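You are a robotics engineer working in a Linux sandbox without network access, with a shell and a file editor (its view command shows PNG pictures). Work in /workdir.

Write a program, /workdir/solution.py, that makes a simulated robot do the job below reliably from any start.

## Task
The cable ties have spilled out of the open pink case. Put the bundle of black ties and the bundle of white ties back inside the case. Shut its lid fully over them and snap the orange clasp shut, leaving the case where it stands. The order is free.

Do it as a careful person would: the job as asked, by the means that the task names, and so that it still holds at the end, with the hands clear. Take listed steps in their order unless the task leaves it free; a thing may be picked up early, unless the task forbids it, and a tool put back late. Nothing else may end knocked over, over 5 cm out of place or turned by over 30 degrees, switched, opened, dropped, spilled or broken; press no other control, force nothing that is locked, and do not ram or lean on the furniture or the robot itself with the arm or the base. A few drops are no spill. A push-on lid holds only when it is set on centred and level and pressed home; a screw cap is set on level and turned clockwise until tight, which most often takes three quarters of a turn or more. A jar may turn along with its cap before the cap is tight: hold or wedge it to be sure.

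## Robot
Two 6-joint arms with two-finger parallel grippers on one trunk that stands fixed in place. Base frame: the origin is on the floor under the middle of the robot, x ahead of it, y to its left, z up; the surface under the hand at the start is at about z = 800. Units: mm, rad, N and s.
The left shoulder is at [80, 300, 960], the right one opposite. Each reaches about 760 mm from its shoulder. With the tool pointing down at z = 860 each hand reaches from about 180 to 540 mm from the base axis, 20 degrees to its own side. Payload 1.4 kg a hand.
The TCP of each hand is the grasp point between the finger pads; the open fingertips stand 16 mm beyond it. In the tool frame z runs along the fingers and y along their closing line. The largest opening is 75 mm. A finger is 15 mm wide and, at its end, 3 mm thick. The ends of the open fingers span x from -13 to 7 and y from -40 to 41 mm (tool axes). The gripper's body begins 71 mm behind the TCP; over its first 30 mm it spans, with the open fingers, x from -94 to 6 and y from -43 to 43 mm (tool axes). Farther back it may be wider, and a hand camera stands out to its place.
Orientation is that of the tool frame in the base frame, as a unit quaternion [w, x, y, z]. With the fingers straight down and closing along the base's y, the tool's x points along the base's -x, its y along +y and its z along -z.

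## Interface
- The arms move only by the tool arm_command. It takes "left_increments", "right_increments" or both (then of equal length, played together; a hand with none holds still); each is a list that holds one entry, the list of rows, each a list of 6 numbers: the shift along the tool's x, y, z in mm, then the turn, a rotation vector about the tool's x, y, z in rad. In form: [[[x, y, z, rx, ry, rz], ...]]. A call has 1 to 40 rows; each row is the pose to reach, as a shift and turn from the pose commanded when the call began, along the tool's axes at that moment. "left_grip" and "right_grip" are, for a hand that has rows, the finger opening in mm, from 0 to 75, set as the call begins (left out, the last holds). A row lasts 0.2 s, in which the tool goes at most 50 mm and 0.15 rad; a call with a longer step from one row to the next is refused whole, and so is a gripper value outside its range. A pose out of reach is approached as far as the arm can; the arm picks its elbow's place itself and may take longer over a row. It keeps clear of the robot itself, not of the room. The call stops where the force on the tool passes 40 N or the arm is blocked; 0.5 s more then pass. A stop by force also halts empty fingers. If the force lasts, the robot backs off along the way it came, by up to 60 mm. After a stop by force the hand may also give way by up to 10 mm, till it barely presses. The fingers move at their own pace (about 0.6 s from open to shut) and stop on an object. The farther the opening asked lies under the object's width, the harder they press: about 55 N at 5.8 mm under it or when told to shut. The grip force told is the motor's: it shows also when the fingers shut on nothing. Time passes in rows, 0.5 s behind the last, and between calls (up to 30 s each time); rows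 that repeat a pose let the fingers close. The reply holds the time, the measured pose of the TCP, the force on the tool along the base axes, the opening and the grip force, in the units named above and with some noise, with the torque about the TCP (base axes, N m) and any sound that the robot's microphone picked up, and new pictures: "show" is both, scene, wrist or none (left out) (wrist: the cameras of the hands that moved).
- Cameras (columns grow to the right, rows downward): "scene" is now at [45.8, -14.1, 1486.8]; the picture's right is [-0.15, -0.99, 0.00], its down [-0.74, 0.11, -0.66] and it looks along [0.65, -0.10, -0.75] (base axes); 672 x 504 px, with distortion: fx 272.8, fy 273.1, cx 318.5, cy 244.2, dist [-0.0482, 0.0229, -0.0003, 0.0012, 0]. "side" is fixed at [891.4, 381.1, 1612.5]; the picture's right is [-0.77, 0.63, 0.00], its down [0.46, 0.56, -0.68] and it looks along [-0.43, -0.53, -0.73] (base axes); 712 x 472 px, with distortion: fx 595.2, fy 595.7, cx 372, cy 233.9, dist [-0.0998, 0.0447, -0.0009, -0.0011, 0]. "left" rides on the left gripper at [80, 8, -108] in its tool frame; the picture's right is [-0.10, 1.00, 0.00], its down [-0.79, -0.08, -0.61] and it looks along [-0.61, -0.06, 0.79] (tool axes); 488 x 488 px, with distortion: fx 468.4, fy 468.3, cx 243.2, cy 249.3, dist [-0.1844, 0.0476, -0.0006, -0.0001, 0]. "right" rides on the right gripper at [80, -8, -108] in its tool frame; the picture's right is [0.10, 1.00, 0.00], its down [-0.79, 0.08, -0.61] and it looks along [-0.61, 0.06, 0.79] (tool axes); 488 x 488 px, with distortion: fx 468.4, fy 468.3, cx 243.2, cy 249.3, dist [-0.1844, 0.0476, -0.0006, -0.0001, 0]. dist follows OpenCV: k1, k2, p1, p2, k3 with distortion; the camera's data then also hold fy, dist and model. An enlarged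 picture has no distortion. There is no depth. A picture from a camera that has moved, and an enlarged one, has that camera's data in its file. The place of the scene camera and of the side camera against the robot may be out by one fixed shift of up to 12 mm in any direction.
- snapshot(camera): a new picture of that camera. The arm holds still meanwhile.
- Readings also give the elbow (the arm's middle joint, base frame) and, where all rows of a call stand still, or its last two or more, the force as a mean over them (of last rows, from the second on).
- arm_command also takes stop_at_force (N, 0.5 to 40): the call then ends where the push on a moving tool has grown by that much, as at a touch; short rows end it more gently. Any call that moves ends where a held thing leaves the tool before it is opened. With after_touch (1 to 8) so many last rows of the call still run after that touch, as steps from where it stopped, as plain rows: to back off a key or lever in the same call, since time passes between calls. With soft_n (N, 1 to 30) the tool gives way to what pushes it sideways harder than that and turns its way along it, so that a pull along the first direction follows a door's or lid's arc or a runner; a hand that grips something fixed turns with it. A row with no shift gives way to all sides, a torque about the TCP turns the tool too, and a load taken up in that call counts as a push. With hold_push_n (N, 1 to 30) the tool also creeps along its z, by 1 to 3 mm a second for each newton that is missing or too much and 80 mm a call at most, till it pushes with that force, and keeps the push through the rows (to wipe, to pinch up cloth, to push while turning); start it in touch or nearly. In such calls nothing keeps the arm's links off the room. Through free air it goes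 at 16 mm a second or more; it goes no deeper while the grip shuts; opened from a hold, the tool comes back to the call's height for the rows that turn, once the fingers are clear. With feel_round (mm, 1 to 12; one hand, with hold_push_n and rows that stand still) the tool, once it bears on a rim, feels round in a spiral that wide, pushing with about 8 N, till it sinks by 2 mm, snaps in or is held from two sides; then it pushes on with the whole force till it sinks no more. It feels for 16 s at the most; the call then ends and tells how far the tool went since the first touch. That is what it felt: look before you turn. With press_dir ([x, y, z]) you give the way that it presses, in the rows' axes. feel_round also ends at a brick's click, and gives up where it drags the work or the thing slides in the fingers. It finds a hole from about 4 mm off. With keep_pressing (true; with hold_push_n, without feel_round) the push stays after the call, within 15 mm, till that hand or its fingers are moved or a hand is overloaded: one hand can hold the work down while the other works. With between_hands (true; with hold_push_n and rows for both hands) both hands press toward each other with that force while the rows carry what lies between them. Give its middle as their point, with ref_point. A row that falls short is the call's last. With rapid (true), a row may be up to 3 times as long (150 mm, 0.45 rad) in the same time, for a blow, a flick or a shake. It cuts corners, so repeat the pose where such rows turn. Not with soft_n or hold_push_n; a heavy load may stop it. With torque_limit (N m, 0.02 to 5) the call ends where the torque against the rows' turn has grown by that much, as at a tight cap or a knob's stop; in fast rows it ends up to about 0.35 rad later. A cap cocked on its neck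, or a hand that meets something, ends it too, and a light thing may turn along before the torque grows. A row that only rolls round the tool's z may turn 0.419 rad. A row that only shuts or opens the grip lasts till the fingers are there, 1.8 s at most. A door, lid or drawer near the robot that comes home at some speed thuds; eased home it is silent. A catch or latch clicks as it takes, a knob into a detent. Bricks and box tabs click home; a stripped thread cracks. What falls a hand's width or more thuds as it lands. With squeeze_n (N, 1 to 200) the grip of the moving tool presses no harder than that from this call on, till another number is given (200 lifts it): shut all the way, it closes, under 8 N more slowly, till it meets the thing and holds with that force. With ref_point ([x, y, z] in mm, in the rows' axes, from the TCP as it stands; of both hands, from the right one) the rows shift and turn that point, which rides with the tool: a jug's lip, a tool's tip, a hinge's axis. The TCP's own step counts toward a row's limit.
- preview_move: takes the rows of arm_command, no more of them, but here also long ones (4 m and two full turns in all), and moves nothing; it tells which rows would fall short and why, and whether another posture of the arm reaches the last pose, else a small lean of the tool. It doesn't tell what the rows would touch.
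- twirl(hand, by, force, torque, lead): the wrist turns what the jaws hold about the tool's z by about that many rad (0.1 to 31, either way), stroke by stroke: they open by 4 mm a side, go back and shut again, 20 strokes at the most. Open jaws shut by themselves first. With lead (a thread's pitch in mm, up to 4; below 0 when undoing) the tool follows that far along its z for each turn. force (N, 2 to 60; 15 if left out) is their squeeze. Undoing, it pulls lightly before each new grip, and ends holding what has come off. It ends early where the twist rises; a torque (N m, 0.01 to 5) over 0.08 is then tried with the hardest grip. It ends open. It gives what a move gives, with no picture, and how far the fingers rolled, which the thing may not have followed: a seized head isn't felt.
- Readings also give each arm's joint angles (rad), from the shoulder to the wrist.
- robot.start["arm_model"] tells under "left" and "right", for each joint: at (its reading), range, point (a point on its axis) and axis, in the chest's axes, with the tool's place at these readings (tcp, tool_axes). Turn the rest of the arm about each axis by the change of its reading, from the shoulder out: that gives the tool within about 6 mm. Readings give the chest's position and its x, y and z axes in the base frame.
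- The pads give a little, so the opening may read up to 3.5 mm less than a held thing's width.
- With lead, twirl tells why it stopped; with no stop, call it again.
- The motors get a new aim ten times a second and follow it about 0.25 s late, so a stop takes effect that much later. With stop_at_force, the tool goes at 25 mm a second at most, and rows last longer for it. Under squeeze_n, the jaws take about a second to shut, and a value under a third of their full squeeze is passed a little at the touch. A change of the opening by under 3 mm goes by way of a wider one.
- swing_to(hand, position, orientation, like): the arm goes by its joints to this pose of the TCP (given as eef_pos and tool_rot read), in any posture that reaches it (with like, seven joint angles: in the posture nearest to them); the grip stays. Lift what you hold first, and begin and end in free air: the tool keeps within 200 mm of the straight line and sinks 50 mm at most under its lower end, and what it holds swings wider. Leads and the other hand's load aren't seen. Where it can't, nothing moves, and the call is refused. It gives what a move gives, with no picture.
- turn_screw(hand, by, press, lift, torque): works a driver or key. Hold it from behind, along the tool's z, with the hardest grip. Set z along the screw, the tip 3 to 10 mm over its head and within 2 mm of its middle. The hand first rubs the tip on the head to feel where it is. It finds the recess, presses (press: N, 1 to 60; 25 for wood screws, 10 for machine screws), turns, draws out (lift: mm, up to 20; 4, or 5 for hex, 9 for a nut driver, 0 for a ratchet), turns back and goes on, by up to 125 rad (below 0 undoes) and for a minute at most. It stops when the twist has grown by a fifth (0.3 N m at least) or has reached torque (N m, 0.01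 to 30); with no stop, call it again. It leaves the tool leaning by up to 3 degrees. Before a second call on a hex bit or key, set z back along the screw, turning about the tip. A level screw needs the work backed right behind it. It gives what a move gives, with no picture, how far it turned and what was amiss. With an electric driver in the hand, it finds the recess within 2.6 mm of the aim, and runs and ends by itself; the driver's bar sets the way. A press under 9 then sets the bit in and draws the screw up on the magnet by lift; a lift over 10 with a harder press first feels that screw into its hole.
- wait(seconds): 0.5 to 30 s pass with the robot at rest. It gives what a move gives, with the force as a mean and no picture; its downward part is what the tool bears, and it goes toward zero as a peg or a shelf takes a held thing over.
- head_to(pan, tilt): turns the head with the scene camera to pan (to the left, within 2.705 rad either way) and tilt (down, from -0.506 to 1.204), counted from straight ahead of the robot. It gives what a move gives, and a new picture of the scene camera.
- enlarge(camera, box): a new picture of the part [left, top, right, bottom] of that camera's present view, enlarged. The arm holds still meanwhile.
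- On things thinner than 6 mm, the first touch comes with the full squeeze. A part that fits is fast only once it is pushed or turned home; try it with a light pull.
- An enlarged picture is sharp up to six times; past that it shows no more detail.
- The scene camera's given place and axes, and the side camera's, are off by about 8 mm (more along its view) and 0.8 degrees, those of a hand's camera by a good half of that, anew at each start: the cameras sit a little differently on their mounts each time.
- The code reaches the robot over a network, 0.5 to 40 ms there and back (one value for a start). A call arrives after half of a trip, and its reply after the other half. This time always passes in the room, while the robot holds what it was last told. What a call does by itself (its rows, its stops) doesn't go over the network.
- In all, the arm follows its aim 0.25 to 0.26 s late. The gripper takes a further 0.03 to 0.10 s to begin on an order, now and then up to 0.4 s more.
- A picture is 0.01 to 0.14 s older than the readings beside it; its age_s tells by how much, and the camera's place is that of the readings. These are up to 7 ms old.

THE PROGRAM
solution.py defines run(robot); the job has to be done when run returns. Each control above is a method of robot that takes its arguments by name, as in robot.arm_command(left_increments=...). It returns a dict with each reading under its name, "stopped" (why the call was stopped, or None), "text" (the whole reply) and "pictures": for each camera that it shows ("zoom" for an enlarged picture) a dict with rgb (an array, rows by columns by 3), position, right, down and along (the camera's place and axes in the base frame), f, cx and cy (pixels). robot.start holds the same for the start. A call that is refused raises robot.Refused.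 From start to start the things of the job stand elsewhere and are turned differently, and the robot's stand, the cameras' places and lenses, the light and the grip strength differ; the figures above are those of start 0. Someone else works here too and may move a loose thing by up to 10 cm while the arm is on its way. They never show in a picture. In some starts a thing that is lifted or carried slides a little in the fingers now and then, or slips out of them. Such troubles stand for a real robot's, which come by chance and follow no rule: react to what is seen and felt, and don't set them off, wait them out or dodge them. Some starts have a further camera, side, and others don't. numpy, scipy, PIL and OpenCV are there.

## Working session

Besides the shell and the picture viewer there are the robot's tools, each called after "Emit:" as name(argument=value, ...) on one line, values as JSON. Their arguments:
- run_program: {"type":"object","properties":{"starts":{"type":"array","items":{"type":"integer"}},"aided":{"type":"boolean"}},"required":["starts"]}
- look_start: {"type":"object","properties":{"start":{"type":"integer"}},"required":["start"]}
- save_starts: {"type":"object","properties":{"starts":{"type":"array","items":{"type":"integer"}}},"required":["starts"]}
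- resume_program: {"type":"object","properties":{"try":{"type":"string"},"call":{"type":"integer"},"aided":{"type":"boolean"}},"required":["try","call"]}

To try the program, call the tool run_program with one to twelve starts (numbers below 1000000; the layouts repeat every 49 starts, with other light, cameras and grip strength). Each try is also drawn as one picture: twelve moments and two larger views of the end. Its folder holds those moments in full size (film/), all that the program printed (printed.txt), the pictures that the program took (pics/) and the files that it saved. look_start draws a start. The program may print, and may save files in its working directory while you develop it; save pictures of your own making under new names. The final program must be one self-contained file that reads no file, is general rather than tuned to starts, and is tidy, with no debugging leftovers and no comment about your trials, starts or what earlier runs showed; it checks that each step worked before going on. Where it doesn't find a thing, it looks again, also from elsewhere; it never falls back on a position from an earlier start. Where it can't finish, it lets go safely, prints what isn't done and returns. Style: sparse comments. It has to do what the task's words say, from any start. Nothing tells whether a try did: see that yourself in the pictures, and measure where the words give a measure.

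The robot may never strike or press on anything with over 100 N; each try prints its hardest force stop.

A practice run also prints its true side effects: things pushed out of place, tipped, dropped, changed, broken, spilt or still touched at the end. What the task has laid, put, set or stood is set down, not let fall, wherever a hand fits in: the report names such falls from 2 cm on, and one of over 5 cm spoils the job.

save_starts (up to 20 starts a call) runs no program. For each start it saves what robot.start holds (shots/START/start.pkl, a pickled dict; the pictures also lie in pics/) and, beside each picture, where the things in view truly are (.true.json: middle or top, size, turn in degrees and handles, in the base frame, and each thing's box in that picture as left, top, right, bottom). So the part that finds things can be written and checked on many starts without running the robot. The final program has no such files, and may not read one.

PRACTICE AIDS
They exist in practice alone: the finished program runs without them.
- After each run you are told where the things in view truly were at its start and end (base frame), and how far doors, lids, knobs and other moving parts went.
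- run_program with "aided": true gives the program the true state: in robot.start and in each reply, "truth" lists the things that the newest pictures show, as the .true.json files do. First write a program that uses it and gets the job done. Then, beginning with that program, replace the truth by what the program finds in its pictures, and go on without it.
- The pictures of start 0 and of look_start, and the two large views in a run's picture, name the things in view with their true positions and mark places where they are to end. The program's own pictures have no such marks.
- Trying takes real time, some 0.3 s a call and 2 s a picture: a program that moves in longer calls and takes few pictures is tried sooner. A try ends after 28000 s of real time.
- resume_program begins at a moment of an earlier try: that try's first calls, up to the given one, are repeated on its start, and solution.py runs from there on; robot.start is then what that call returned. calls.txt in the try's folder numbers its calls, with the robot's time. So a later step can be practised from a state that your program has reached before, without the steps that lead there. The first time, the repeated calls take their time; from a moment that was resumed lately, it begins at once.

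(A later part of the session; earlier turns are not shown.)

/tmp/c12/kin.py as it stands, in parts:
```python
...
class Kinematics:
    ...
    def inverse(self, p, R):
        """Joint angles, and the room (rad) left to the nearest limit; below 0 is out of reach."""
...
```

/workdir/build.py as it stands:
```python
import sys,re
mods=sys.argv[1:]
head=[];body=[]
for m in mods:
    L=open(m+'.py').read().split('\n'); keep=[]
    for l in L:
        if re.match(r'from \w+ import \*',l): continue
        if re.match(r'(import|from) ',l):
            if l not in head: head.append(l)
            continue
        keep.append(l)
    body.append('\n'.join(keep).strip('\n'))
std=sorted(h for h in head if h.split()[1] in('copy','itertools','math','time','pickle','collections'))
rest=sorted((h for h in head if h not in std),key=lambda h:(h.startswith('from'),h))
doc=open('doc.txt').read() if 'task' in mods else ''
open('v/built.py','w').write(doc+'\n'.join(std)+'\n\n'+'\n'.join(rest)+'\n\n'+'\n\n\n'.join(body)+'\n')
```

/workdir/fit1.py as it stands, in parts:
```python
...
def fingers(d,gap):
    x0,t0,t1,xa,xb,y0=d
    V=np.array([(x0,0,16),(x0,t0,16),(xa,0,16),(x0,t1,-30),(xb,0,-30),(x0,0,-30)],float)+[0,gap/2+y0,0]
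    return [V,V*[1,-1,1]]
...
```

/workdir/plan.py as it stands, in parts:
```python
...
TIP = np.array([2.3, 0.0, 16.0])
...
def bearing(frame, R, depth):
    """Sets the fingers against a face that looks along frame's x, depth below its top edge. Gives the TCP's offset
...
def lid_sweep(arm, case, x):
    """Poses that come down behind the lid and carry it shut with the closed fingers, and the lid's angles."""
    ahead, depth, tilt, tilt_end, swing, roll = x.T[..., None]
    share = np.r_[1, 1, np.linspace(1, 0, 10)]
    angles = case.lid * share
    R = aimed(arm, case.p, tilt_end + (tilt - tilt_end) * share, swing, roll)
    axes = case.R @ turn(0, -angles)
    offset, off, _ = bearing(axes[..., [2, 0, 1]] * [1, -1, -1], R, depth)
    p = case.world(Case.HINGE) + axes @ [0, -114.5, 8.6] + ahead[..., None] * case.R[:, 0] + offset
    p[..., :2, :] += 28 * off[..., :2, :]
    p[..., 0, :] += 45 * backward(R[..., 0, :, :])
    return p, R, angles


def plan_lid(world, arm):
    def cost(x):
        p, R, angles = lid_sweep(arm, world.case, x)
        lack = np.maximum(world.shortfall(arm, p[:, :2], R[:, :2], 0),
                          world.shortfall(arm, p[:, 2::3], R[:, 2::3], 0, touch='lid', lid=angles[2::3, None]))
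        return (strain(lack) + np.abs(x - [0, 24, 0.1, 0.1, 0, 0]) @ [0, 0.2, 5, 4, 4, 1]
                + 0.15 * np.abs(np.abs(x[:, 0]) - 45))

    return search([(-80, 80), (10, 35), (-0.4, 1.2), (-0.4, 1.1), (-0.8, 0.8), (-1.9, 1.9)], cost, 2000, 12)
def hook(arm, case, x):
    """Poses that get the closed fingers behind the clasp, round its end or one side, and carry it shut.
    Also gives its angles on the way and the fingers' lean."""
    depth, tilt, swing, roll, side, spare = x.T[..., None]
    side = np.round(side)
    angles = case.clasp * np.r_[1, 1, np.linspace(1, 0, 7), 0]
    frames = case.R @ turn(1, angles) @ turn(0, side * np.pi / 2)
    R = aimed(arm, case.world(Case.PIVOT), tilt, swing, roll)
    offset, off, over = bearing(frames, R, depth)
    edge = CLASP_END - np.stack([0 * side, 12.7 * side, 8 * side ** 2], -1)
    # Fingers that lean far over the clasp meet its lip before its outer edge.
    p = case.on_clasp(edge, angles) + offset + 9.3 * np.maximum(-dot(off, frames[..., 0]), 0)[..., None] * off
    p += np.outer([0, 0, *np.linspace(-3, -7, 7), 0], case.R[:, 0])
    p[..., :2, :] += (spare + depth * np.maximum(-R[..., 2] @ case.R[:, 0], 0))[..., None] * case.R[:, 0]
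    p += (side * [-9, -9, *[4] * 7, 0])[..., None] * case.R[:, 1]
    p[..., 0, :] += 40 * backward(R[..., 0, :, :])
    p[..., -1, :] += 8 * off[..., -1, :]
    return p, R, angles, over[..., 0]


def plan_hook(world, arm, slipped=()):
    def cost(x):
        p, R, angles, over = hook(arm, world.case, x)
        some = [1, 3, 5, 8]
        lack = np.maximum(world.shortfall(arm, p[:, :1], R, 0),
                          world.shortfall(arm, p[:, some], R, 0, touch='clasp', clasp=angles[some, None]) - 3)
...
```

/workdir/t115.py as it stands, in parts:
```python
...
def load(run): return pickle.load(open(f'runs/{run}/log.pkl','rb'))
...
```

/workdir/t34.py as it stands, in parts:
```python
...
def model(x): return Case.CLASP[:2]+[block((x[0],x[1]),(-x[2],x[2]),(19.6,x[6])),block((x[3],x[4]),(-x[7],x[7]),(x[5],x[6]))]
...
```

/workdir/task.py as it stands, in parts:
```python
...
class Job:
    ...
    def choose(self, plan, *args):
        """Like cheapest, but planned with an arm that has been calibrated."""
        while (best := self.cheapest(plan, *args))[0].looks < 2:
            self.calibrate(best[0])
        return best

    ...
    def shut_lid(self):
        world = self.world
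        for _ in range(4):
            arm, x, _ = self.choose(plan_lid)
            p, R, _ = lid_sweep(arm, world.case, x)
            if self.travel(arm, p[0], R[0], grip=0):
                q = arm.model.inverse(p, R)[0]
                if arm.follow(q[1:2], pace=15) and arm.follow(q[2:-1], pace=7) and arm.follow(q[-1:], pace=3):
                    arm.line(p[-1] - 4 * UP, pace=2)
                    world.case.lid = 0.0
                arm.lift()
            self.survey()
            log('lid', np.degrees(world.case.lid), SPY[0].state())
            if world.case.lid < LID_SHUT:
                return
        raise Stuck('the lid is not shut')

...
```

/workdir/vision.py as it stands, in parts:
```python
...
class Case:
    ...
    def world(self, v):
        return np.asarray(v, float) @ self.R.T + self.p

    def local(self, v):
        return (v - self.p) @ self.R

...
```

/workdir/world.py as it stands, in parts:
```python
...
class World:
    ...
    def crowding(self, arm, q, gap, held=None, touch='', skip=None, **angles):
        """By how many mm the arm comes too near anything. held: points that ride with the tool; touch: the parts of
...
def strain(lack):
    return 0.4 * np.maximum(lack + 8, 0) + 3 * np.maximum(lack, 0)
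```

```bash
cd /workdir && mkdir -p old/c16 && cp kin.py vision.py arm.py world.py plan.py task.py old/c16/ && python3 - <<'EOF'
s=open('plan.py').read()
s=s.replace('''    """Poses that come down behind the lid and carry it shut with the closed fingers, and the lid's angles."""''',
'''    """Poses that come down behind the lid and carry it shut with the closed fingers.
    Also gives its angles on the way and the fingers' lean."""''')
s=s.replace("    offset, off, _ = bearing(axes[..., [2, 0, 1]] * [1, -1, -1], R, depth)","    offset, off, over = bearing(axes[..., [2, 0, 1]] * [1, -1, -1], R, depth)")
s=s.replace('''    return p, R, angles


def plan_lid(world, arm):
    def cost(x):
        p, R, angles = lid_sweep(arm, world.case, x)
''','''    return p, R, angles, over[..., 0]


def plan_lid(world, arm, misses):
    """With each sweep that missed, it counts for more that the fingers get deep and upright behind the lid."""
    def cost(x):
        p, R, angles, over = lid_sweep(arm, world.case, x)
''')
s=s.replace('''        return (strain(lack) + np.abs(x - [0, 24, 0.1, 0.1, 0, 0]) @ [0, 0.2, 5, 4, 4, 1]
                + 0.15 * np.abs(np.abs(x[:, 0]) - 45))
''','''        slip = 0.4 * np.maximum(20 + 3 * misses - x[:, 1], 0) + 12 * np.maximum(over - 1.25 + 0.15 * misses, 0)
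        return (strain(lack) + (1 + misses) * slip + np.abs(x - [0, 24, 0.1, 0.1, 0, 0]) @ [0, 0.2, 5, 4, 4, 1]
                + 0.15 * np.abs(np.abs(x[:, 0]) - 45))
''')
open('plan.py','w').write(s)
s=open('task.py').read()
s=s.replace('''        for _ in range(4):
            arm, x, _ = self.choose(plan_lid)
            p, R, _ = lid_sweep(arm, world.case, x)
''','''        for misses in range(4):
            arm, x, _ = self.choose(plan_lid, misses)
            p, R, *_ = lid_sweep(arm, world.case, x)
''')
open('task.py','w').write(s)
EOF
grep -n "plan_lid\|lid_sweep" plan.py task.py world.py
cat > t124.py <<'EOF'
from off import *
import pickle
def info(w,a,x):
    p,R,ang,over=lid_sweep(a,w.case,x)
    q,room=a.model.inverse(p,R)
    c0=w.crowding(a,q[:2],0).max(); c1=w.crowding(a,q[2::3],0,touch='lid',lid=ang[2::3,None]).max()
    tip=w.case.local(p+R@TIP); rad=np.hypot(tip[:,1]-58,tip[:,2]-36)
    return 'over %.2f bite %.0f %.0f reach %.0f crowd %.0f %.0f'%(over,114.8-rad[2],114.8-rad[5],-200*room.min(),c0,c1)
for s in eval(sys.argv[1]):
    w,arms=world(s); w.bundles={}
    if s==235:
        f,p,yaw,lid,err=pickle.load(open('v/lid85.pkl','rb'))
        w.room.field=f; w.case.p=p; w.case.yaw=yaw; w.case.lid=lid; arms[0].errors=err
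    for m in eval(sys.argv[2]):
        (x,c),a=min(((plan_lid(w,a,m),a) for a in arms),key=lambda o:o[0][1])
        print(s,m,a.side[0],x,'%.0f'%c,info(w,a,x),flush=True)
EOF
(python3 t124.py "[235,39,42]" "range(4)" > v/a.txt 2>&1 & python3 t124.py "[0,2,5,9,15,22,29,36,46]" "range(2)" > v/b.txt 2>&1; wait); cat v/a.txt v/b.txt
```

```text
plan.py:217:def lid_sweep(arm, case, x):
plan.py:232:def plan_lid(world, arm, misses):
plan.py:235:        p, R, angles, over = lid_sweep(arm, world.case, x)
task.py:342:            arm, x, _ = self.choose(plan_lid, misses)
task.py:343:            p, R, *_ = lid_sweep(arm, world.case, x)
235 0 r [-43.13  20.03   1.08   1.1   -0.5    0.58] 14 over 1.23 bite -2 11 reach -4 crowd -5 -5
235 1 r [-38.57  22.13   1.     1.02  -0.49   0.86] 16 over 1.10 bite 1 16 reach -2 crowd -0 -0
235 2 r [11.26 25.98  0.79  0.84 -0.72  1.1 ] 29 over 1.22 bite -1 15 reach 6 crowd -0 -5
235 3 r [-44.18  22.93   1.05   1.05  -0.45   0.73] 39 over 1.11 bite 1 16 reach -1 crowd 0 -2
39 0 r [36.07 20.27  0.75  0.72 -0.72  1.16] 12 over 1.21 bite -2 11 reach -13 crowd -8 -12
39 1 r [40.41 23.09  0.66  0.64 -0.65  1.24] 12 over 1.10 bite 1 16 reach 2 crowd -2 -11
39 2 r [38.02 24.52  0.73  0.7  -0.44  0.57] 16 over 1.00 bite 4 18 reach -0 crowd -0 -13
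39 3 r [16.37 27.64  0.84  0.8  -0.29  0.36] 23 over 0.90 bite 7 22 reach -1 crowd 0 -11
42 0 r [58.52 19.96  1.2   0.32  0.01 -1.9 ] 20 over 1.97 bite -16 3 reach -8 crowd -18 -10
42 1 r [66.37 22.17  1.2   0.34 -0.56  1.79] 35 over 1.81 bite -11 8 reach -0 crowd -5 -0
42 2 r [53.76 20.23  1.2   0.36 -0.52  1.72] 52 over 1.77 bite -10 7 reach -0 crowd -5 -0
42 3 r [62.45 21.71  1.2   0.33 -0.55  1.77] 76 over 1.79 bite -11 8 reach -0 crowd -5 0
0 0 r [-45.    22.93   0.98   0.24  -0.01  -0.  ] 6 over 1.30 bite -4 16 reach -11 crowd -28 -12
0 1 r [-45.78  26.6    0.99   0.48  -0.02  -0.28] 11 over 1.25 bite -2 19 reach -15 crowd -27 -11
2 0 r [41.81 22.19  0.46  0.4  -0.45 -0.06] 6 over 1.02 bite 4 16 reach -13 crowd -6 -12
2 1 r [35.71 23.35  0.49  0.49 -0.42  0.07] 7 over 1.00 bite 5 17 reach -23 crowd -8 -13
5 0 r [46.13 24.16  0.83  0.12 -0.13  0.16] 5 over 1.18 bite -1 19 reach -9 crowd -9 -12
5 1 r [44.41 24.16  0.83  0.13 -0.09  0.46] 5 over 1.11 bite 1 20 reach -8 crowd -27 -12
9 0 r [47.56 22.58  1.02  0.38  0.01  0.1 ] 7 over 1.25 bite -3 16 reach -11 crowd -20 -12
9 1 r [44.48 23.48  1.07  0.48  0.11  0.51] 9 over 1.15 bite 0 19 reach -11 crowd -26 -11
15 0 r [46.01 23.76  1.01  0.31 -0.03  0.28] 7 over 1.30 bite -3 17 reach -26 crowd -27 -12
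15 1 r [43.9  23.25  1.    0.38 -0.01  0.24] 11 over 1.29 bite -3 16 reach -11 crowd -25 -12
22 0 r [-46.54  20.72   0.5    0.42  -0.37  -0.01] 6 over 0.95 bite 5 16 reach -12 crowd -6 -12
22 1 r [-45.16  23.23   0.49   0.63  -0.47   0.12] 8 over 1.05 bite 3 16 reach -6 crowd -5 -13
29 0 l [-45.64  24.42   0.89   0.15   0.06  -0.02] 5 over 1.24 bite -2 18 reach -12 crowd -28 -12
29 1 l [-45.24  24.17   0.92   0.26  -0.09  -0.32] 7 over 1.16 bite 0 20 reach -18 crowd -27 -11
36 0 r [49.23 23.74  0.43  0.97 -0.34  0.13] 7 over 0.80 bite 12 27 reach -0 crowd -8 -11
36 1 r [45.38 23.86  0.46  0.97 -0.33  0.28] 7 over 0.68 bite 16 24 reach 2 crowd -8 -11
46 0 r [44.71 23.99  0.86  0.08  0.    0.09] 4 over 1.20 bite -1 19 reach -17 crowd -28 -12
46 1 r [43.88 26.16  0.85  0.07 -0.01  0.26] 7 over 1.18 bite -0 22 reach -11 crowd -27 -12
```

```bash
cd /workdir && python3 final.py && python3 build.py kin vision arm world plan task spy2 exp10 && cp v/built.py v/dev.py; diff old/final3.py solution.py; python3 -c "
import solution; print(solution.run)"
```

```text
1665 lines; longest 125
1068c1068,1069
<     """Poses that come down behind the lid and carry it shut with the closed fingers, and the lid's angles."""
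---
>     """Poses that come down behind the lid and carry it shut with the closed fingers.
>     Also gives its angles on the way and the fingers' lean."""
1074c1075
<     offset, off, _ = bearing(axes[..., [2, 0, 1]] * [1, -1, -1], R, depth)
---
>     offset, off, over = bearing(axes[..., [2, 0, 1]] * [1, -1, -1], R, depth)
1078c1079
<     return p, R, angles
---
>     return p, R, angles, over[..., 0]
1081c1082,1083
< def plan_lid(world, arm):
---
> def plan_lid(world, arm, misses):
>     """With each sweep that missed, it counts for more that the fingers get deep and upright behind the lid."""
1083c1085
<         p, R, angles = lid_sweep(arm, world.case, x)
---
>         p, R, angles, over = lid_sweep(arm, world.case, x)
1086c1088,1089
<         return (strain(lack) + np.abs(x - [0, 24, 0.1, 0.1, 0, 0]) @ [0, 0.2, 5, 4, 4, 1]
---
>         slip = 0.4 * np.maximum(20 + 3 * misses - x[:, 1], 0) + 12 * np.maximum(over - 1.25 + 0.15 * misses, 0)
>         return (strain(lack) + (1 + misses) * slip + np.abs(x - [0, 24, 0.1, 0.1, 0, 0]) @ [0, 0.2, 5, 4, 4, 1]
1532,1534c1535,1537
<         for _ in range(4):
<             arm, x, _ = self.choose(plan_lid)
<             p, R, _ = lid_sweep(arm, world.case, x)
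---
>         for misses in range(4):
>             arm, x, _ = self.choose(plan_lid, misses)
>             p, R, *_ = lid_sweep(arm, world.case, x)
<function run at 0x7f5af0634680>
```

Emit:
run_program(starts=[235,284,333,287,267,247,260,291])

```text
start 235: the program ran to its end; ended at 237 s after 106 calls; force stops 0; side effects: none; picture: runs/061_start235/film.png
truly, at the start (base frame, mm): black cable tie bundle middle [417.0, 64.0, 806.0], turned -89.0 degrees; pink case middle [709.0, -181.0, 818.0], turned -173.0 degrees; white cable tie bundle middle [587.0, -83.0, 806.0], turned -4.0 degrees; pink case lid middle [718.0, -263.0, 889.0], turned to 110.0 degrees (shut 0.0, open 110.0); orange case clasp middle [597.0, -195.0, 815.0], turned to 70.0 degrees (shut 0.0, open 70.0); wound stator middle [420.0, -379.0, 824.0], turned 178.0 degrees; wound stator middle [464.0, -380.0, 861.0], turned -92.0 degrees; wound stator middle [508.0, -379.0, 898.0], turned 179.0 degrees; wound stator middle [508.0, -380.0, 824.0], turned -89.0 degrees; green pen middle [342.0, 182.0, 804.0], turned -110.0 degrees; wound stator middle [552.0, -379.0, 861.0], turned 179.0 degrees; wound stator middle [419.0, -471.0, 861.0], turned -88.0 degrees; wound stator middle [552.0, -381.0, 935.0], turned 180.0 degrees; wound stator middle [375.0, -472.0, 824.0], turned 179.0 degrees; wound stator middle [463.0, -472.0, 898.0], turned -180.0 degrees; wound stator middle [463.0, -472.0, 824.0], turned 179.0 degrees
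truly, at the end (base frame, mm): black cable tie bundle middle [708.0, -161.0, 810.0], turned -168.0 degrees; pink case middle [715.0, -179.0, 818.0], turned -171.0 degrees; white cable tie bundle middle [716.0, -203.0, 810.0], turned 9.0 degrees; pink case lid middle [714.0, -178.0, 841.0], turned to -0.0 degrees (shut 0.0, open 110.0); orange case clasp middle [612.0, -195.0, 829.0], turned to 0.6 degrees (shut 0.0, open 70.0); wound stator middle [419.0, -471.0, 861.0], turned -88.0 degrees; wound stator middle [463.0, -472.0, 898.0], turned -180.0 degrees; wound stator middle [422.0, -563.0, 898.0], turned 179.0 degrees; wound stator middle [379.0, -564.0, 861.0], turned 179.0 degrees; wound stator middle [375.0, -472.0, 824.0], turned 179.0 degrees; wound stator middle [466.0, -565.0, 935.0], turned 178.0 degrees; slotted stator middle [372.0, 550.0, 836.0], turned -149.0 degrees; wound stator middle [507.0, -471.0, 935.0], turned 179.0 degrees; wound stator middle [335.0, -564.0, 824.0], turned -88.0 degrees; wound stator middle [464.0, -380.0, 861.0], turned -92.0 degrees; wound stator middle [509.0, -564.0, 972.0], turned 180.0 degrees
truly, parts that move: pink case lid turns from 0 (shut) to 110 (open) degrees: 110 at the start, -0 to 110 on the way, -0 at the end; orange case clasp turns from 0 (shut) to 70 (open) degrees: 70 at the start, 0.6 to 70 on the way, 0.6 at the end; black-grip vice lever turns from 0 (shut) to 100 (open) degrees: 0 at the start, 0 to 0 on the way, 0 at the end; black-grip vice jaw slides from -14 (shut) to 2 (open) mm: -0 at the start, -0 to -0 on the way, -0 at the end

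start 284: the program ran to its end; ended at 261 s after 119 calls; force stops 0; side effects: none; picture: runs/061_start284/film.png
truly, at the start (base frame, mm): black cable tie bundle middle [417.0, 64.0, 806.0], turned -89.0 degrees; pink case middle [709.0, -181.0, 818.0], turned -173.0 degrees; white cable tie bundle middle [587.0, -83.0, 806.0], turned -4.0 degrees; pink case lid middle [718.0, -263.0, 889.0], turned to 110.0 degrees (shut 0.0, open 110.0); orange case clasp middle [597.0, -195.0, 815.0], turned to 70.0 degrees (shut 0.0, open 70.0); wound stator middle [420.0, -379.0, 824.0], turned 178.0 degrees; wound stator middle [464.0, -380.0, 861.0], turned -92.0 degrees; wound stator middle [508.0, -379.0, 898.0], turned 179.0 degrees; wound stator middle [508.0, -380.0, 824.0], turned -89.0 degrees; green pen middle [342.0, 182.0, 804.0], turned -110.0 degrees; wound stator middle [552.0, -379.0, 861.0], turned 179.0 degrees; wound stator middle [419.0, -471.0, 861.0], turned -88.0 degrees; wound stator middle [552.0, -381.0, 935.0], turned 180.0 degrees; wound stator middle [375.0, -472.0, 824.0], turned 179.0 degrees; wound stator middle [463.0, -472.0, 898.0], turned -180.0 degrees; wound stator middle [463.0, -472.0, 824.0], turned 179.0 degrees
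truly, at the end (base frame, mm): black cable tie bundle middle [717.0, -163.0, 810.0], turned -169.0 degrees; pink case middle [720.0, -181.0, 818.0], turned -172.0 degrees; white cable tie bundle middle [724.0, -204.0, 810.0], turned 7.0 degrees; pink case lid middle [719.0, -180.0, 841.0], turned to -0.0 degrees (shut 0.0, open 110.0); orange case clasp middle [617.0, -196.0, 829.0], turned to 0.0 degrees (shut 0.0, open 70.0); wound stator middle [419.0, -471.0, 861.0], turned -88.0 degrees; wound stator middle [463.0, -472.0, 898.0], turned -180.0 degrees; wound stator middle [422.0, -563.0, 898.0], turned 179.0 degrees; wound stator middle [379.0, -564.0, 861.0], turned 179.0 degrees; wound stator middle [375.0, -472.0, 824.0], turned 179.0 degrees; wound stator middle [466.0, -565.0, 935.0], turned 178.0 degrees; slotted stator middle [372.0, 550.0, 836.0], turned -149.0 degrees; wound stator middle [507.0, -471.0, 935.0], turned 179.0 degrees; wound stator middle [335.0, -564.0, 824.0], turned -88.0 degrees; wound stator middle [464.0, -380.0, 861.0], turned -92.0 degrees; wound stator middle [420.0, -379.0, 824.0], turned 178.0 degrees
truly, parts that move: pink case lid turns from 0 (shut) to 110 (open) degrees: 110 at the start, -0 to 110 on the way, -0 at the end; orange case clasp turns from 0 (shut) to 70 (open) degrees: 70 at the start, 0 to 70 on the way, 0 at the end; black-grip vice lever turns from 0 (shut) to 100 (open) degrees: 0 at the start, 0 to 0 on the way, 0 at the end

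start 333: the program ran to its end; ended at 252 s after 110 calls; force stops 0; side effects: none; picture: runs/061_start333/film.png
truly, at the start (base frame, mm): black cable tie bundle middle [417.0, 64.0, 806.0], turned -89.0 degrees; pink case middle [709.0, -181.0, 818.0], turned -173.0 degrees; white cable tie bundle middle [587.0, -83.0, 806.0], turned -4.0 degrees; pink case lid middle [718.0, -263.0, 889.0], turned to 110.0 degrees (shut 0.0, open 110.0); orange case clasp middle [597.0, -195.0, 815.0], turned to 70.0 degrees (shut 0.0, open 70.0); wound stator middle [420.0, -379.0, 824.0], turned 178.0 degrees; wound stator middle [464.0, -380.0, 861.0], turned -92.0 degrees; wound stator middle [508.0, -379.0, 898.0], turned 179.0 degrees; wound stator middle [508.0, -380.0, 824.0], turned -89.0 degrees; green pen middle [342.0, 182.0, 804.0], turned -110.0 degrees; wound stator middle [552.0, -379.0, 861.0], turned 179.0 degrees; wound stator middle [419.0, -471.0, 861.0], turned -88.0 degrees; wound stator middle [552.0, -381.0, 935.0], turned 180.0 degrees; wound stator middle [375.0, -472.0, 824.0], turned 179.0 degrees; wound stator middle [463.0, -472.0, 898.0], turned -180.0 degrees; wound stator middle [463.0, -472.0, 824.0], turned 179.0 degrees
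truly, at the end (base frame, mm): black cable tie bundle middle [713.0, -152.0, 810.0], turned -176.0 degrees; pink case middle [715.0, -174.0, 818.0], turned -174.0 degrees; white cable tie bundle middle [715.0, -194.0, 810.0], turned 5.0 degrees; pink case lid middle [714.0, -173.0, 841.0], turned to -0.0 degrees (shut 0.0, open 110.0); orange case clasp middle [611.0, -184.0, 829.0], turned to 0.6 degrees (shut 0.0, open 70.0); wound stator middle [419.0, -471.0, 861.0], turned -88.0 degrees; wound stator middle [463.0, -472.0, 898.0], turned -180.0 degrees; wound stator middle [422.0, -563.0, 898.0], turned 179.0 degrees; wound stator middle [379.0, -564.0, 861.0], turned 179.0 degrees; wound stator middle [375.0, -472.0, 824.0], turned 179.0 degrees; wound stator middle [466.0, -565.0, 935.0], turned 178.0 degrees; wound stator middle [507.0, -471.0, 935.0], turned 179.0 degrees; slotted stator middle [372.0, 550.0, 836.0], turned -149.0 degrees; wound stator middle [335.0, -564.0, 824.0], turned -88.0 degrees; wound stator middle [464.0, -380.0, 861.0], turned -92.0 degrees; wound stator middle [509.0, -564.0, 972.0], turned 180.0 degrees
truly, parts that move: pink case lid turns from 0 (shut) to 110 (open) degrees: 110 at the start, -0 to 110 on the way, -0 at the end; orange case clasp turns from 0 (shut) to 70 (open) degrees: 70 at the start, 0.6 to 70 on the way, 0.6 at the end; black-grip vice lever turns from 0 (shut) to 100 (open) degrees: 0 at the start, 0 to 0 on the way, 0 at the end

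start 287: the program ran to its end; ended at 365 s after 152 calls; force stops 0; side effects: none; picture: runs/061_start287/film.png
truly, at the start (base frame, mm): black cable tie bundle middle [377.0, 68.0, 806.0], turned -84.0 degrees; pink case middle [702.0, -129.0, 818.0], turned -103.0 degrees; white cable tie bundle middle [726.0, 66.0, 806.0], turned -102.0 degrees; pink case lid middle [782.0, -148.0, 889.0], turned to 110.0 degrees (shut 0.0, open 110.0); orange case clasp middle [677.0, -239.0, 815.0], turned to 70.0 degrees (shut 0.0, open 70.0); wound stator middle [470.0, -329.0, 824.0], turned 178.0 degrees; green pen middle [340.0, 292.0, 804.0], turned -110.0 degrees; wound stator middle [514.0, -330.0, 861.0], turned -92.0 degrees; wound stator middle [425.0, -422.0, 824.0], turned 179.0 degrees; wound stator middle [469.0, -421.0, 861.0], turned -88.0 degrees; wound stator middle [558.0, -329.0, 898.0], turned 179.0 degrees; wound stator middle [513.0, -422.0, 898.0], turned -180.0 degrees; wound stator middle [558.0, -330.0, 824.0], turned -89.0 degrees; wound stator middle [513.0, -422.0, 824.0], turned 179.0 degrees; wound stator middle [557.0, -423.0, 861.0], turned 178.0 degrees; wound stator middle [557.0, -421.0, 935.0], turned 179.0 degrees
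truly, at the end (base frame, mm): black cable tie bundle middle [731.0, -128.0, 810.0], turned -100.0 degrees; pink case middle [700.0, -126.0, 818.0], turned -99.0 degrees; white cable tie bundle middle [691.0, -124.0, 810.0], turned -111.0 degrees; pink case lid middle [699.0, -126.0, 841.0], turned to -0.0 degrees (shut 0.0, open 110.0); orange case clasp middle [684.0, -228.0, 829.0], turned to 0.1 degrees (shut 0.0, open 70.0); wound stator middle [429.0, -514.0, 861.0], turned 179.0 degrees; wound stator middle [472.0, -513.0, 898.0], turned 179.0 degrees; wound stator middle [385.0, -514.0, 824.0], turned -88.0 degrees; wound stator middle [469.0, -421.0, 861.0], turned -88.0 degrees; green pen middle [340.0, 292.0, 804.0], turned -110.0 degrees; wound stator middle [425.0, -422.0, 824.0], turned 179.0 degrees; wound stator middle [516.0, -515.0, 935.0], turned 178.0 degrees; wound stator middle [414.0, -605.0, 861.0], turned -179.0 degrees; wound stator middle [513.0, -422.0, 898.0], turned -180.0 degrees; wound stator middle [458.0, -606.0, 898.0], turned 180.0 degrees; wound stator middle [370.0, -607.0, 824.0], turned 179.0 degrees
truly, parts that move: pink case lid turns from 0 (shut) to 110 (open) degrees: 110 at the start, -0 to 110 on the way, -0 at the end; orange case clasp turns from 0 (shut) to 70 (open) degrees: 70 at the start, 0 to 70 on the way, 0.1 at the end; black-grip vice lever turns from 0 (shut) to 100 (open) degrees: 0 at the start, 0 to 0 on the way, 0 at the end; black-grip vice jaw slides from -14 (shut) to 2 (open) mm: -0 at the start, -0 to -0 on the way, -0 at the end

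start 267: the program ran to its end; ended at 243 s after 108 calls; force stops 0; side effects: none; picture: runs/061_start267/film.png
truly, at the start (base frame, mm): black cable tie bundle middle [453.0, 84.0, 806.0], turned -69.0 degrees; pink case middle [514.0, -115.0, 818.0], turned -159.0 degrees; white cable tie bundle middle [727.0, 21.0, 806.0], turned -136.0 degrees; pink case lid middle [543.0, -192.0, 889.0], turned to 110.0 degrees (shut 0.0, open 110.0); orange case clasp middle [409.0, -155.0, 815.0], turned to 70.0 degrees (shut 0.0, open 70.0); green pen middle [392.0, 235.0, 804.0], turned -110.0 degrees; wound stator middle [425.0, -372.0, 824.0], turned 179.0 degrees; wound stator middle [470.0, -279.0, 824.0], turned 178.0 degrees; wound stator middle [469.0, -371.0, 861.0], turned -88.0 degrees; wound stator middle [385.0, -464.0, 824.0], turned -88.0 degrees; wound stator middle [429.0, -464.0, 861.0], turned 179.0 degrees; wound stator middle [514.0, -280.0, 861.0], turned -92.0 degrees; wound stator middle [513.0, -372.0, 898.0], turned -180.0 degrees; wound stator middle [513.0, -372.0, 824.0], turned 179.0 degrees; wound stator middle [472.0, -463.0, 898.0], turned 179.0 degrees; wound stator middle [472.0, -463.0, 824.0], turned -89.0 degrees
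truly, at the end (base frame, mm): black cable tie bundle middle [510.0, -95.0, 810.0], turned -158.0 degrees; pink case middle [514.0, -113.0, 818.0], turned -158.0 degrees; white cable tie bundle middle [524.0, -129.0, 810.0], turned -158.0 degrees; pink case lid middle [513.0, -113.0, 841.0], turned to -0.0 degrees (shut 0.0, open 110.0); orange case clasp middle [418.0, -152.0, 829.0], turned to 0.0 degrees (shut 0.0, open 70.0); wound stator middle [429.0, -464.0, 861.0], turned 179.0 degrees; wound stator middle [472.0, -463.0, 898.0], turned 179.0 degrees; wound stator middle [385.0, -464.0, 824.0], turned -88.0 degrees; wound stator middle [414.0, -555.0, 861.0], turned -179.0 degrees; wound stator middle [458.0, -556.0, 898.0], turned 180.0 degrees; wound stator middle [516.0, -465.0, 935.0], turned 178.0 degrees; wound stator middle [370.0, -557.0, 824.0], turned 179.0 degrees; wound stator middle [502.0, -556.0, 935.0], turned -90.0 degrees; wound stator middle [469.0, -371.0, 861.0], turned -88.0 degrees; wound stator middle [425.0, -372.0, 824.0], turned 179.0 degrees; wound stator middle [513.0, -372.0, 898.0], turned -180.0 degrees
truly, parts that move: pink case lid turns from 0 (shut) to 110 (open) degrees: 110 at the start, -0 to 110 on the way, -0 at the end; orange case clasp turns from 0 (shut) to 70 (open) degrees: 70 at the start, 0 to 70 on the way, 0 at the end; black-grip vice lever turns from 0 (shut) to 100 (open) degrees: 0 at the start, 0 to 0 on the way, 0 at the end

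start 247: the program ran to its end; ended at 238 s after 116 calls; force stops 0; side effects: none; picture: runs/061_start247/film.png
truly, at the start (base frame, mm): black cable tie bundle middle [344.0, -11.0, 806.0], turned -92.0 degrees; pink case middle [613.0, -176.0, 818.0], turned -169.0 degrees; white cable tie bundle middle [518.0, -38.0, 806.0], turned 0.0 degrees; pink case lid middle [627.0, -257.0, 889.0], turned to 110.0 degrees (shut 0.0, open 110.0); orange case clasp middle [502.0, -196.0, 815.0], turned to 70.0 degrees (shut 0.0, open 70.0); wound stator middle [420.0, -379.0, 824.0], turned 178.0 degrees; wound stator middle [464.0, -380.0, 861.0], turned -92.0 degrees; wound stator middle [508.0, -379.0, 898.0], turned 179.0 degrees; wound stator middle [508.0, -380.0, 824.0], turned -89.0 degrees; green pen middle [342.0, 174.0, 804.0], turned -110.0 degrees; wound stator middle [419.0, -471.0, 861.0], turned -88.0 degrees; wound stator middle [552.0, -379.0, 861.0], turned 179.0 degrees; wound stator middle [375.0, -472.0, 824.0], turned 179.0 degrees; wound stator middle [463.0, -472.0, 898.0], turned -180.0 degrees; wound stator middle [552.0, -381.0, 935.0], turned 180.0 degrees; wound stator middle [463.0, -472.0, 824.0], turned 179.0 degrees
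truly, at the end (base frame, mm): black cable tie bundle middle [614.0, -159.0, 810.0], turned -167.0 degrees; pink case middle [619.0, -175.0, 818.0], turned -168.0 degrees; white cable tie bundle middle [621.0, -196.0, 810.0], turned 11.0 degrees; pink case lid middle [618.0, -175.0, 841.0], turned to -0.0 degrees (shut 0.0, open 110.0); orange case clasp middle [517.0, -196.0, 829.0], turned to 0.0 degrees (shut 0.0, open 70.0); wound stator middle [419.0, -471.0, 861.0], turned -88.0 degrees; wound stator middle [422.0, -563.0, 898.0], turned 179.0 degrees; wound stator middle [463.0, -472.0, 898.0], turned -180.0 degrees; wound stator middle [379.0, -564.0, 861.0], turned 179.0 degrees; wound stator middle [375.0, -472.0, 824.0], turned 179.0 degrees; wound stator middle [466.0, -565.0, 935.0], turned 178.0 degrees; slotted stator middle [372.0, 550.0, 836.0], turned -149.0 degrees; wound stator middle [507.0, -471.0, 935.0], turned 179.0 degrees; wound stator middle [335.0, -564.0, 824.0], turned -88.0 degrees; wound stator middle [509.0, -564.0, 972.0], turned 180.0 degrees; wound stator middle [464.0, -380.0, 861.0], turned -92.0 degrees
truly, parts that move: pink case lid turns from 0 (shut) to 110 (open) degrees: 110 at the start, -0 to 110 on the way, -0 at the end; orange case clasp turns from 0 (shut) to 70 (open) degrees: 70 at the start, 0 to 70 on the way, 0 at the end; black-grip vice lever turns from 0 (shut) to 100 (open) degrees: 0 at the start, 0 to 0 on the way, 0 at the end

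start 260: the program ran to its end; ended at 340 s after 138 calls; force stops 0; side effects: none; picture: runs/061_start260/film.png
truly, at the start (base frame, mm): black cable tie bundle middle [318.0, 52.0, 806.0], turned -71.0 degrees; pink case middle [589.0, -83.0, 818.0], turned -98.0 degrees; white cable tie bundle middle [555.0, 155.0, 806.0], turned -158.0 degrees; pink case lid middle [671.0, -95.0, 889.0], turned to 110.0 degrees (shut 0.0, open 110.0); orange case clasp middle [573.0, -194.0, 815.0], turned to 70.0 degrees (shut 0.0, open 70.0); wound stator middle [375.0, -372.0, 824.0], turned 179.0 degrees; green pen middle [307.0, 342.0, 804.0], turned -110.0 degrees; wound stator middle [420.0, -279.0, 824.0], turned 178.0 degrees; wound stator middle [419.0, -371.0, 861.0], turned -88.0 degrees; wound stator middle [464.0, -280.0, 861.0], turned -92.0 degrees; wound stator middle [463.0, -372.0, 898.0], turned -180.0 degrees; wound stator middle [335.0, -464.0, 824.0], turned -88.0 degrees; wound stator middle [379.0, -464.0, 861.0], turned 179.0 degrees; tally book middle [559.0, 308.0, 804.0], turned -172.0 degrees; wound stator middle [463.0, -372.0, 824.0], turned 179.0 degrees; wound stator middle [422.0, -463.0, 898.0], turned 179.0 degrees
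truly, at the end (base frame, mm): black cable tie bundle middle [625.0, -80.0, 810.0], turned -93.0 degrees; pink case middle [597.0, -82.0, 818.0], turned -95.0 degrees; white cable tie bundle middle [574.0, -77.0, 810.0], turned -105.0 degrees; pink case lid middle [596.0, -83.0, 841.0], turned to -0.0 degrees (shut 0.0, open 110.0); orange case clasp middle [587.0, -186.0, 829.0], turned to 0.0 degrees (shut 0.0, open 70.0); wound stator middle [422.0, -463.0, 898.0], turned 179.0 degrees; wound stator middle [379.0, -464.0, 861.0], turned 179.0 degrees; wound stator middle [466.0, -465.0, 935.0], turned 178.0 degrees; wound stator middle [335.0, -464.0, 824.0], turned -88.0 degrees; wound stator middle [408.0, -556.0, 898.0], turned 180.0 degrees; wound stator middle [364.0, -555.0, 861.0], turned -179.0 degrees; wound stator middle [452.0, -556.0, 935.0], turned -90.0 degrees; wound stator middle [419.0, -371.0, 861.0], turned -88.0 degrees; wound stator middle [509.0, -464.0, 972.0], turned 180.0 degrees; wound stator middle [463.0, -372.0, 898.0], turned -180.0 degrees; wound stator middle [375.0, -372.0, 824.0], turned 179.0 degrees
truly, parts that move: pink case lid turns from 0 (shut) to 110 (open) degrees: 110 at the start, -0 to 110 on the way, -0 at the end; orange case clasp turns from 0 (shut) to 70 (open) degrees: 70 at the start, 0 to 70 on the way, 0 at the end; black-grip vice lever turns from 0 (shut) to 100 (open) degrees: 0 at the start, 0 to 0 on the way, 0 at the end; black-grip vice jaw slides from -14 (shut) to 2 (open) mm: -0 at the start, -0 to -0 on the way, -0 at the end

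start 291: the program ran to its end; ended at 269 s after 124 calls; force stops 0; side effects: none; picture: runs/061_start291/film.png
truly, at the start (base frame, mm): black cable tie bundle middle [372.0, 24.0, 806.0], turned 43.0 degrees; pink case middle [547.0, -126.0, 818.0], turned -89.0 degrees; white cable tie bundle middle [530.0, 24.0, 806.0], turned 22.0 degrees; pink case lid middle [630.0, -126.0, 889.0], turned to 110.0 degrees (shut 0.0, open 110.0); orange case clasp middle [548.0, -238.0, 815.0], turned to 70.0 degrees (shut 0.0, open 70.0); wound stator middle [420.0, -329.0, 824.0], turned 178.0 degrees; wound stator middle [464.0, -330.0, 861.0], turned -92.0 degrees; green pen middle [342.0, 258.0, 804.0], turned -110.0 degrees; wound stator middle [508.0, -329.0, 898.0], turned 179.0 degrees; wound stator middle [419.0, -421.0, 861.0], turned -88.0 degrees; wound stator middle [508.0, -330.0, 824.0], turned -89.0 degrees; wound stator middle [375.0, -422.0, 824.0], turned 179.0 degrees; wound stator middle [463.0, -422.0, 898.0], turned -180.0 degrees; wound stator middle [463.0, -422.0, 824.0], turned 179.0 degrees; wound stator middle [552.0, -329.0, 861.0], turned 179.0 degrees; wound stator middle [552.0, -331.0, 935.0], turned 180.0 degrees
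truly, at the end (base frame, mm): black cable tie bundle middle [567.0, -125.0, 810.0], turned -90.0 degrees; pink case middle [547.0, -126.0, 818.0], turned -90.0 degrees; white cable tie bundle middle [529.0, -132.0, 810.0], turned 88.0 degrees; pink case lid middle [547.0, -127.0, 841.0], turned to -0.0 degrees (shut 0.0, open 110.0); orange case clasp middle [548.0, -231.0, 829.0], turned to 0.3 degrees (shut 0.0, open 70.0); wound stator middle [422.0, -513.0, 898.0], turned 179.0 degrees; wound stator middle [379.0, -514.0, 861.0], turned 179.0 degrees; wound stator middle [466.0, -515.0, 935.0], turned 178.0 degrees; wound stator middle [419.0, -421.0, 861.0], turned -88.0 degrees; wound stator middle [335.0, -514.0, 824.0], turned -88.0 degrees; wound stator middle [463.0, -422.0, 898.0], turned -180.0 degrees; wound stator middle [375.0, -422.0, 824.0], turned 179.0 degrees; wound stator middle [509.0, -514.0, 972.0], turned 180.0 degrees; wound stator middle [408.0, -606.0, 898.0], turned 180.0 degrees; wound stator middle [507.0, -421.0, 935.0], turned 179.0 degrees; wound stator middle [364.0, -605.0, 861.0], turned -179.0 degrees
truly, parts that move: pink case lid turns from 0 (shut) to 110 (open) degrees: 110 at the start, -0 to 110 on the way, -0 at the end; orange case clasp turns from 0 (shut) to 70 (open) degrees: 70 at the start, 0.3 to 70 on the way, 0.3 at the end; black-grip vice lever turns from 0 (shut) to 100 (open) degrees: 0 at the start, 0 to 0 on the way, 0 at the end
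```

```bash
cd /workdir && cp solution.py old/final4.py && cat > pat.sh <<'EOF'
for d in runs/$1_*; do s=${d##*start}; printf "%s L%-2s " $s $((s%49)); awk '{c=substr($4,1,1); if($4=="arm_command")c="a"; if($4=="head_to")c="H"; if($4=="enlarge")c=""; if($4=="wait")c=""; printf "%s",c} END{printf " "}' $d/calls.txt | sed -E 's/aaaaaaa/7/g; s/aaaaaa/6/g; s/aaaaa/5/g; s/aaaa/4/g; s/aaa/3/g; s/aa/2/g; s/a/1/g'; cat $d/printed.txt; echo; done
EOF
bash pat.sh 061
```

```text
235 L39 2H1s1s1s1s7s1s6s1s1s6s1s5s1H7H1s1s73s72s3H 
247 L2  2H1s1s1s1s71s1s5s1s1s7s1s72s1H7H1s1s71s7s7s3H 
260 L15 2H1s1s1s1s6s1s72s1s1s7s1s3s1s5s1H7H1s1s72s7s6s6s6s3H 
267 L22 2H1s1s1s1s7s1s6s1s1s73s1s71s1H7H1s1s7s7s3H 
284 L39 2H1s1s1s1s72s1s71s1s1s7s1s71s1H7H1s1s71s6s71s3H 
287 L42 2H1s1s1s1s7s1s72s2s1s1s71H1s1s6s1s7s1H7H7s72s7s7s73s3H 
291 L46 2H1s1s1s1s7s1s71s1s1s73s1s6s1H7H1s1s7s6s6s7s3H 
333 L39 2H1s1s1s1s6s1s72s1s1s73s1s7s1H7H1s1s71s7s3H 
```

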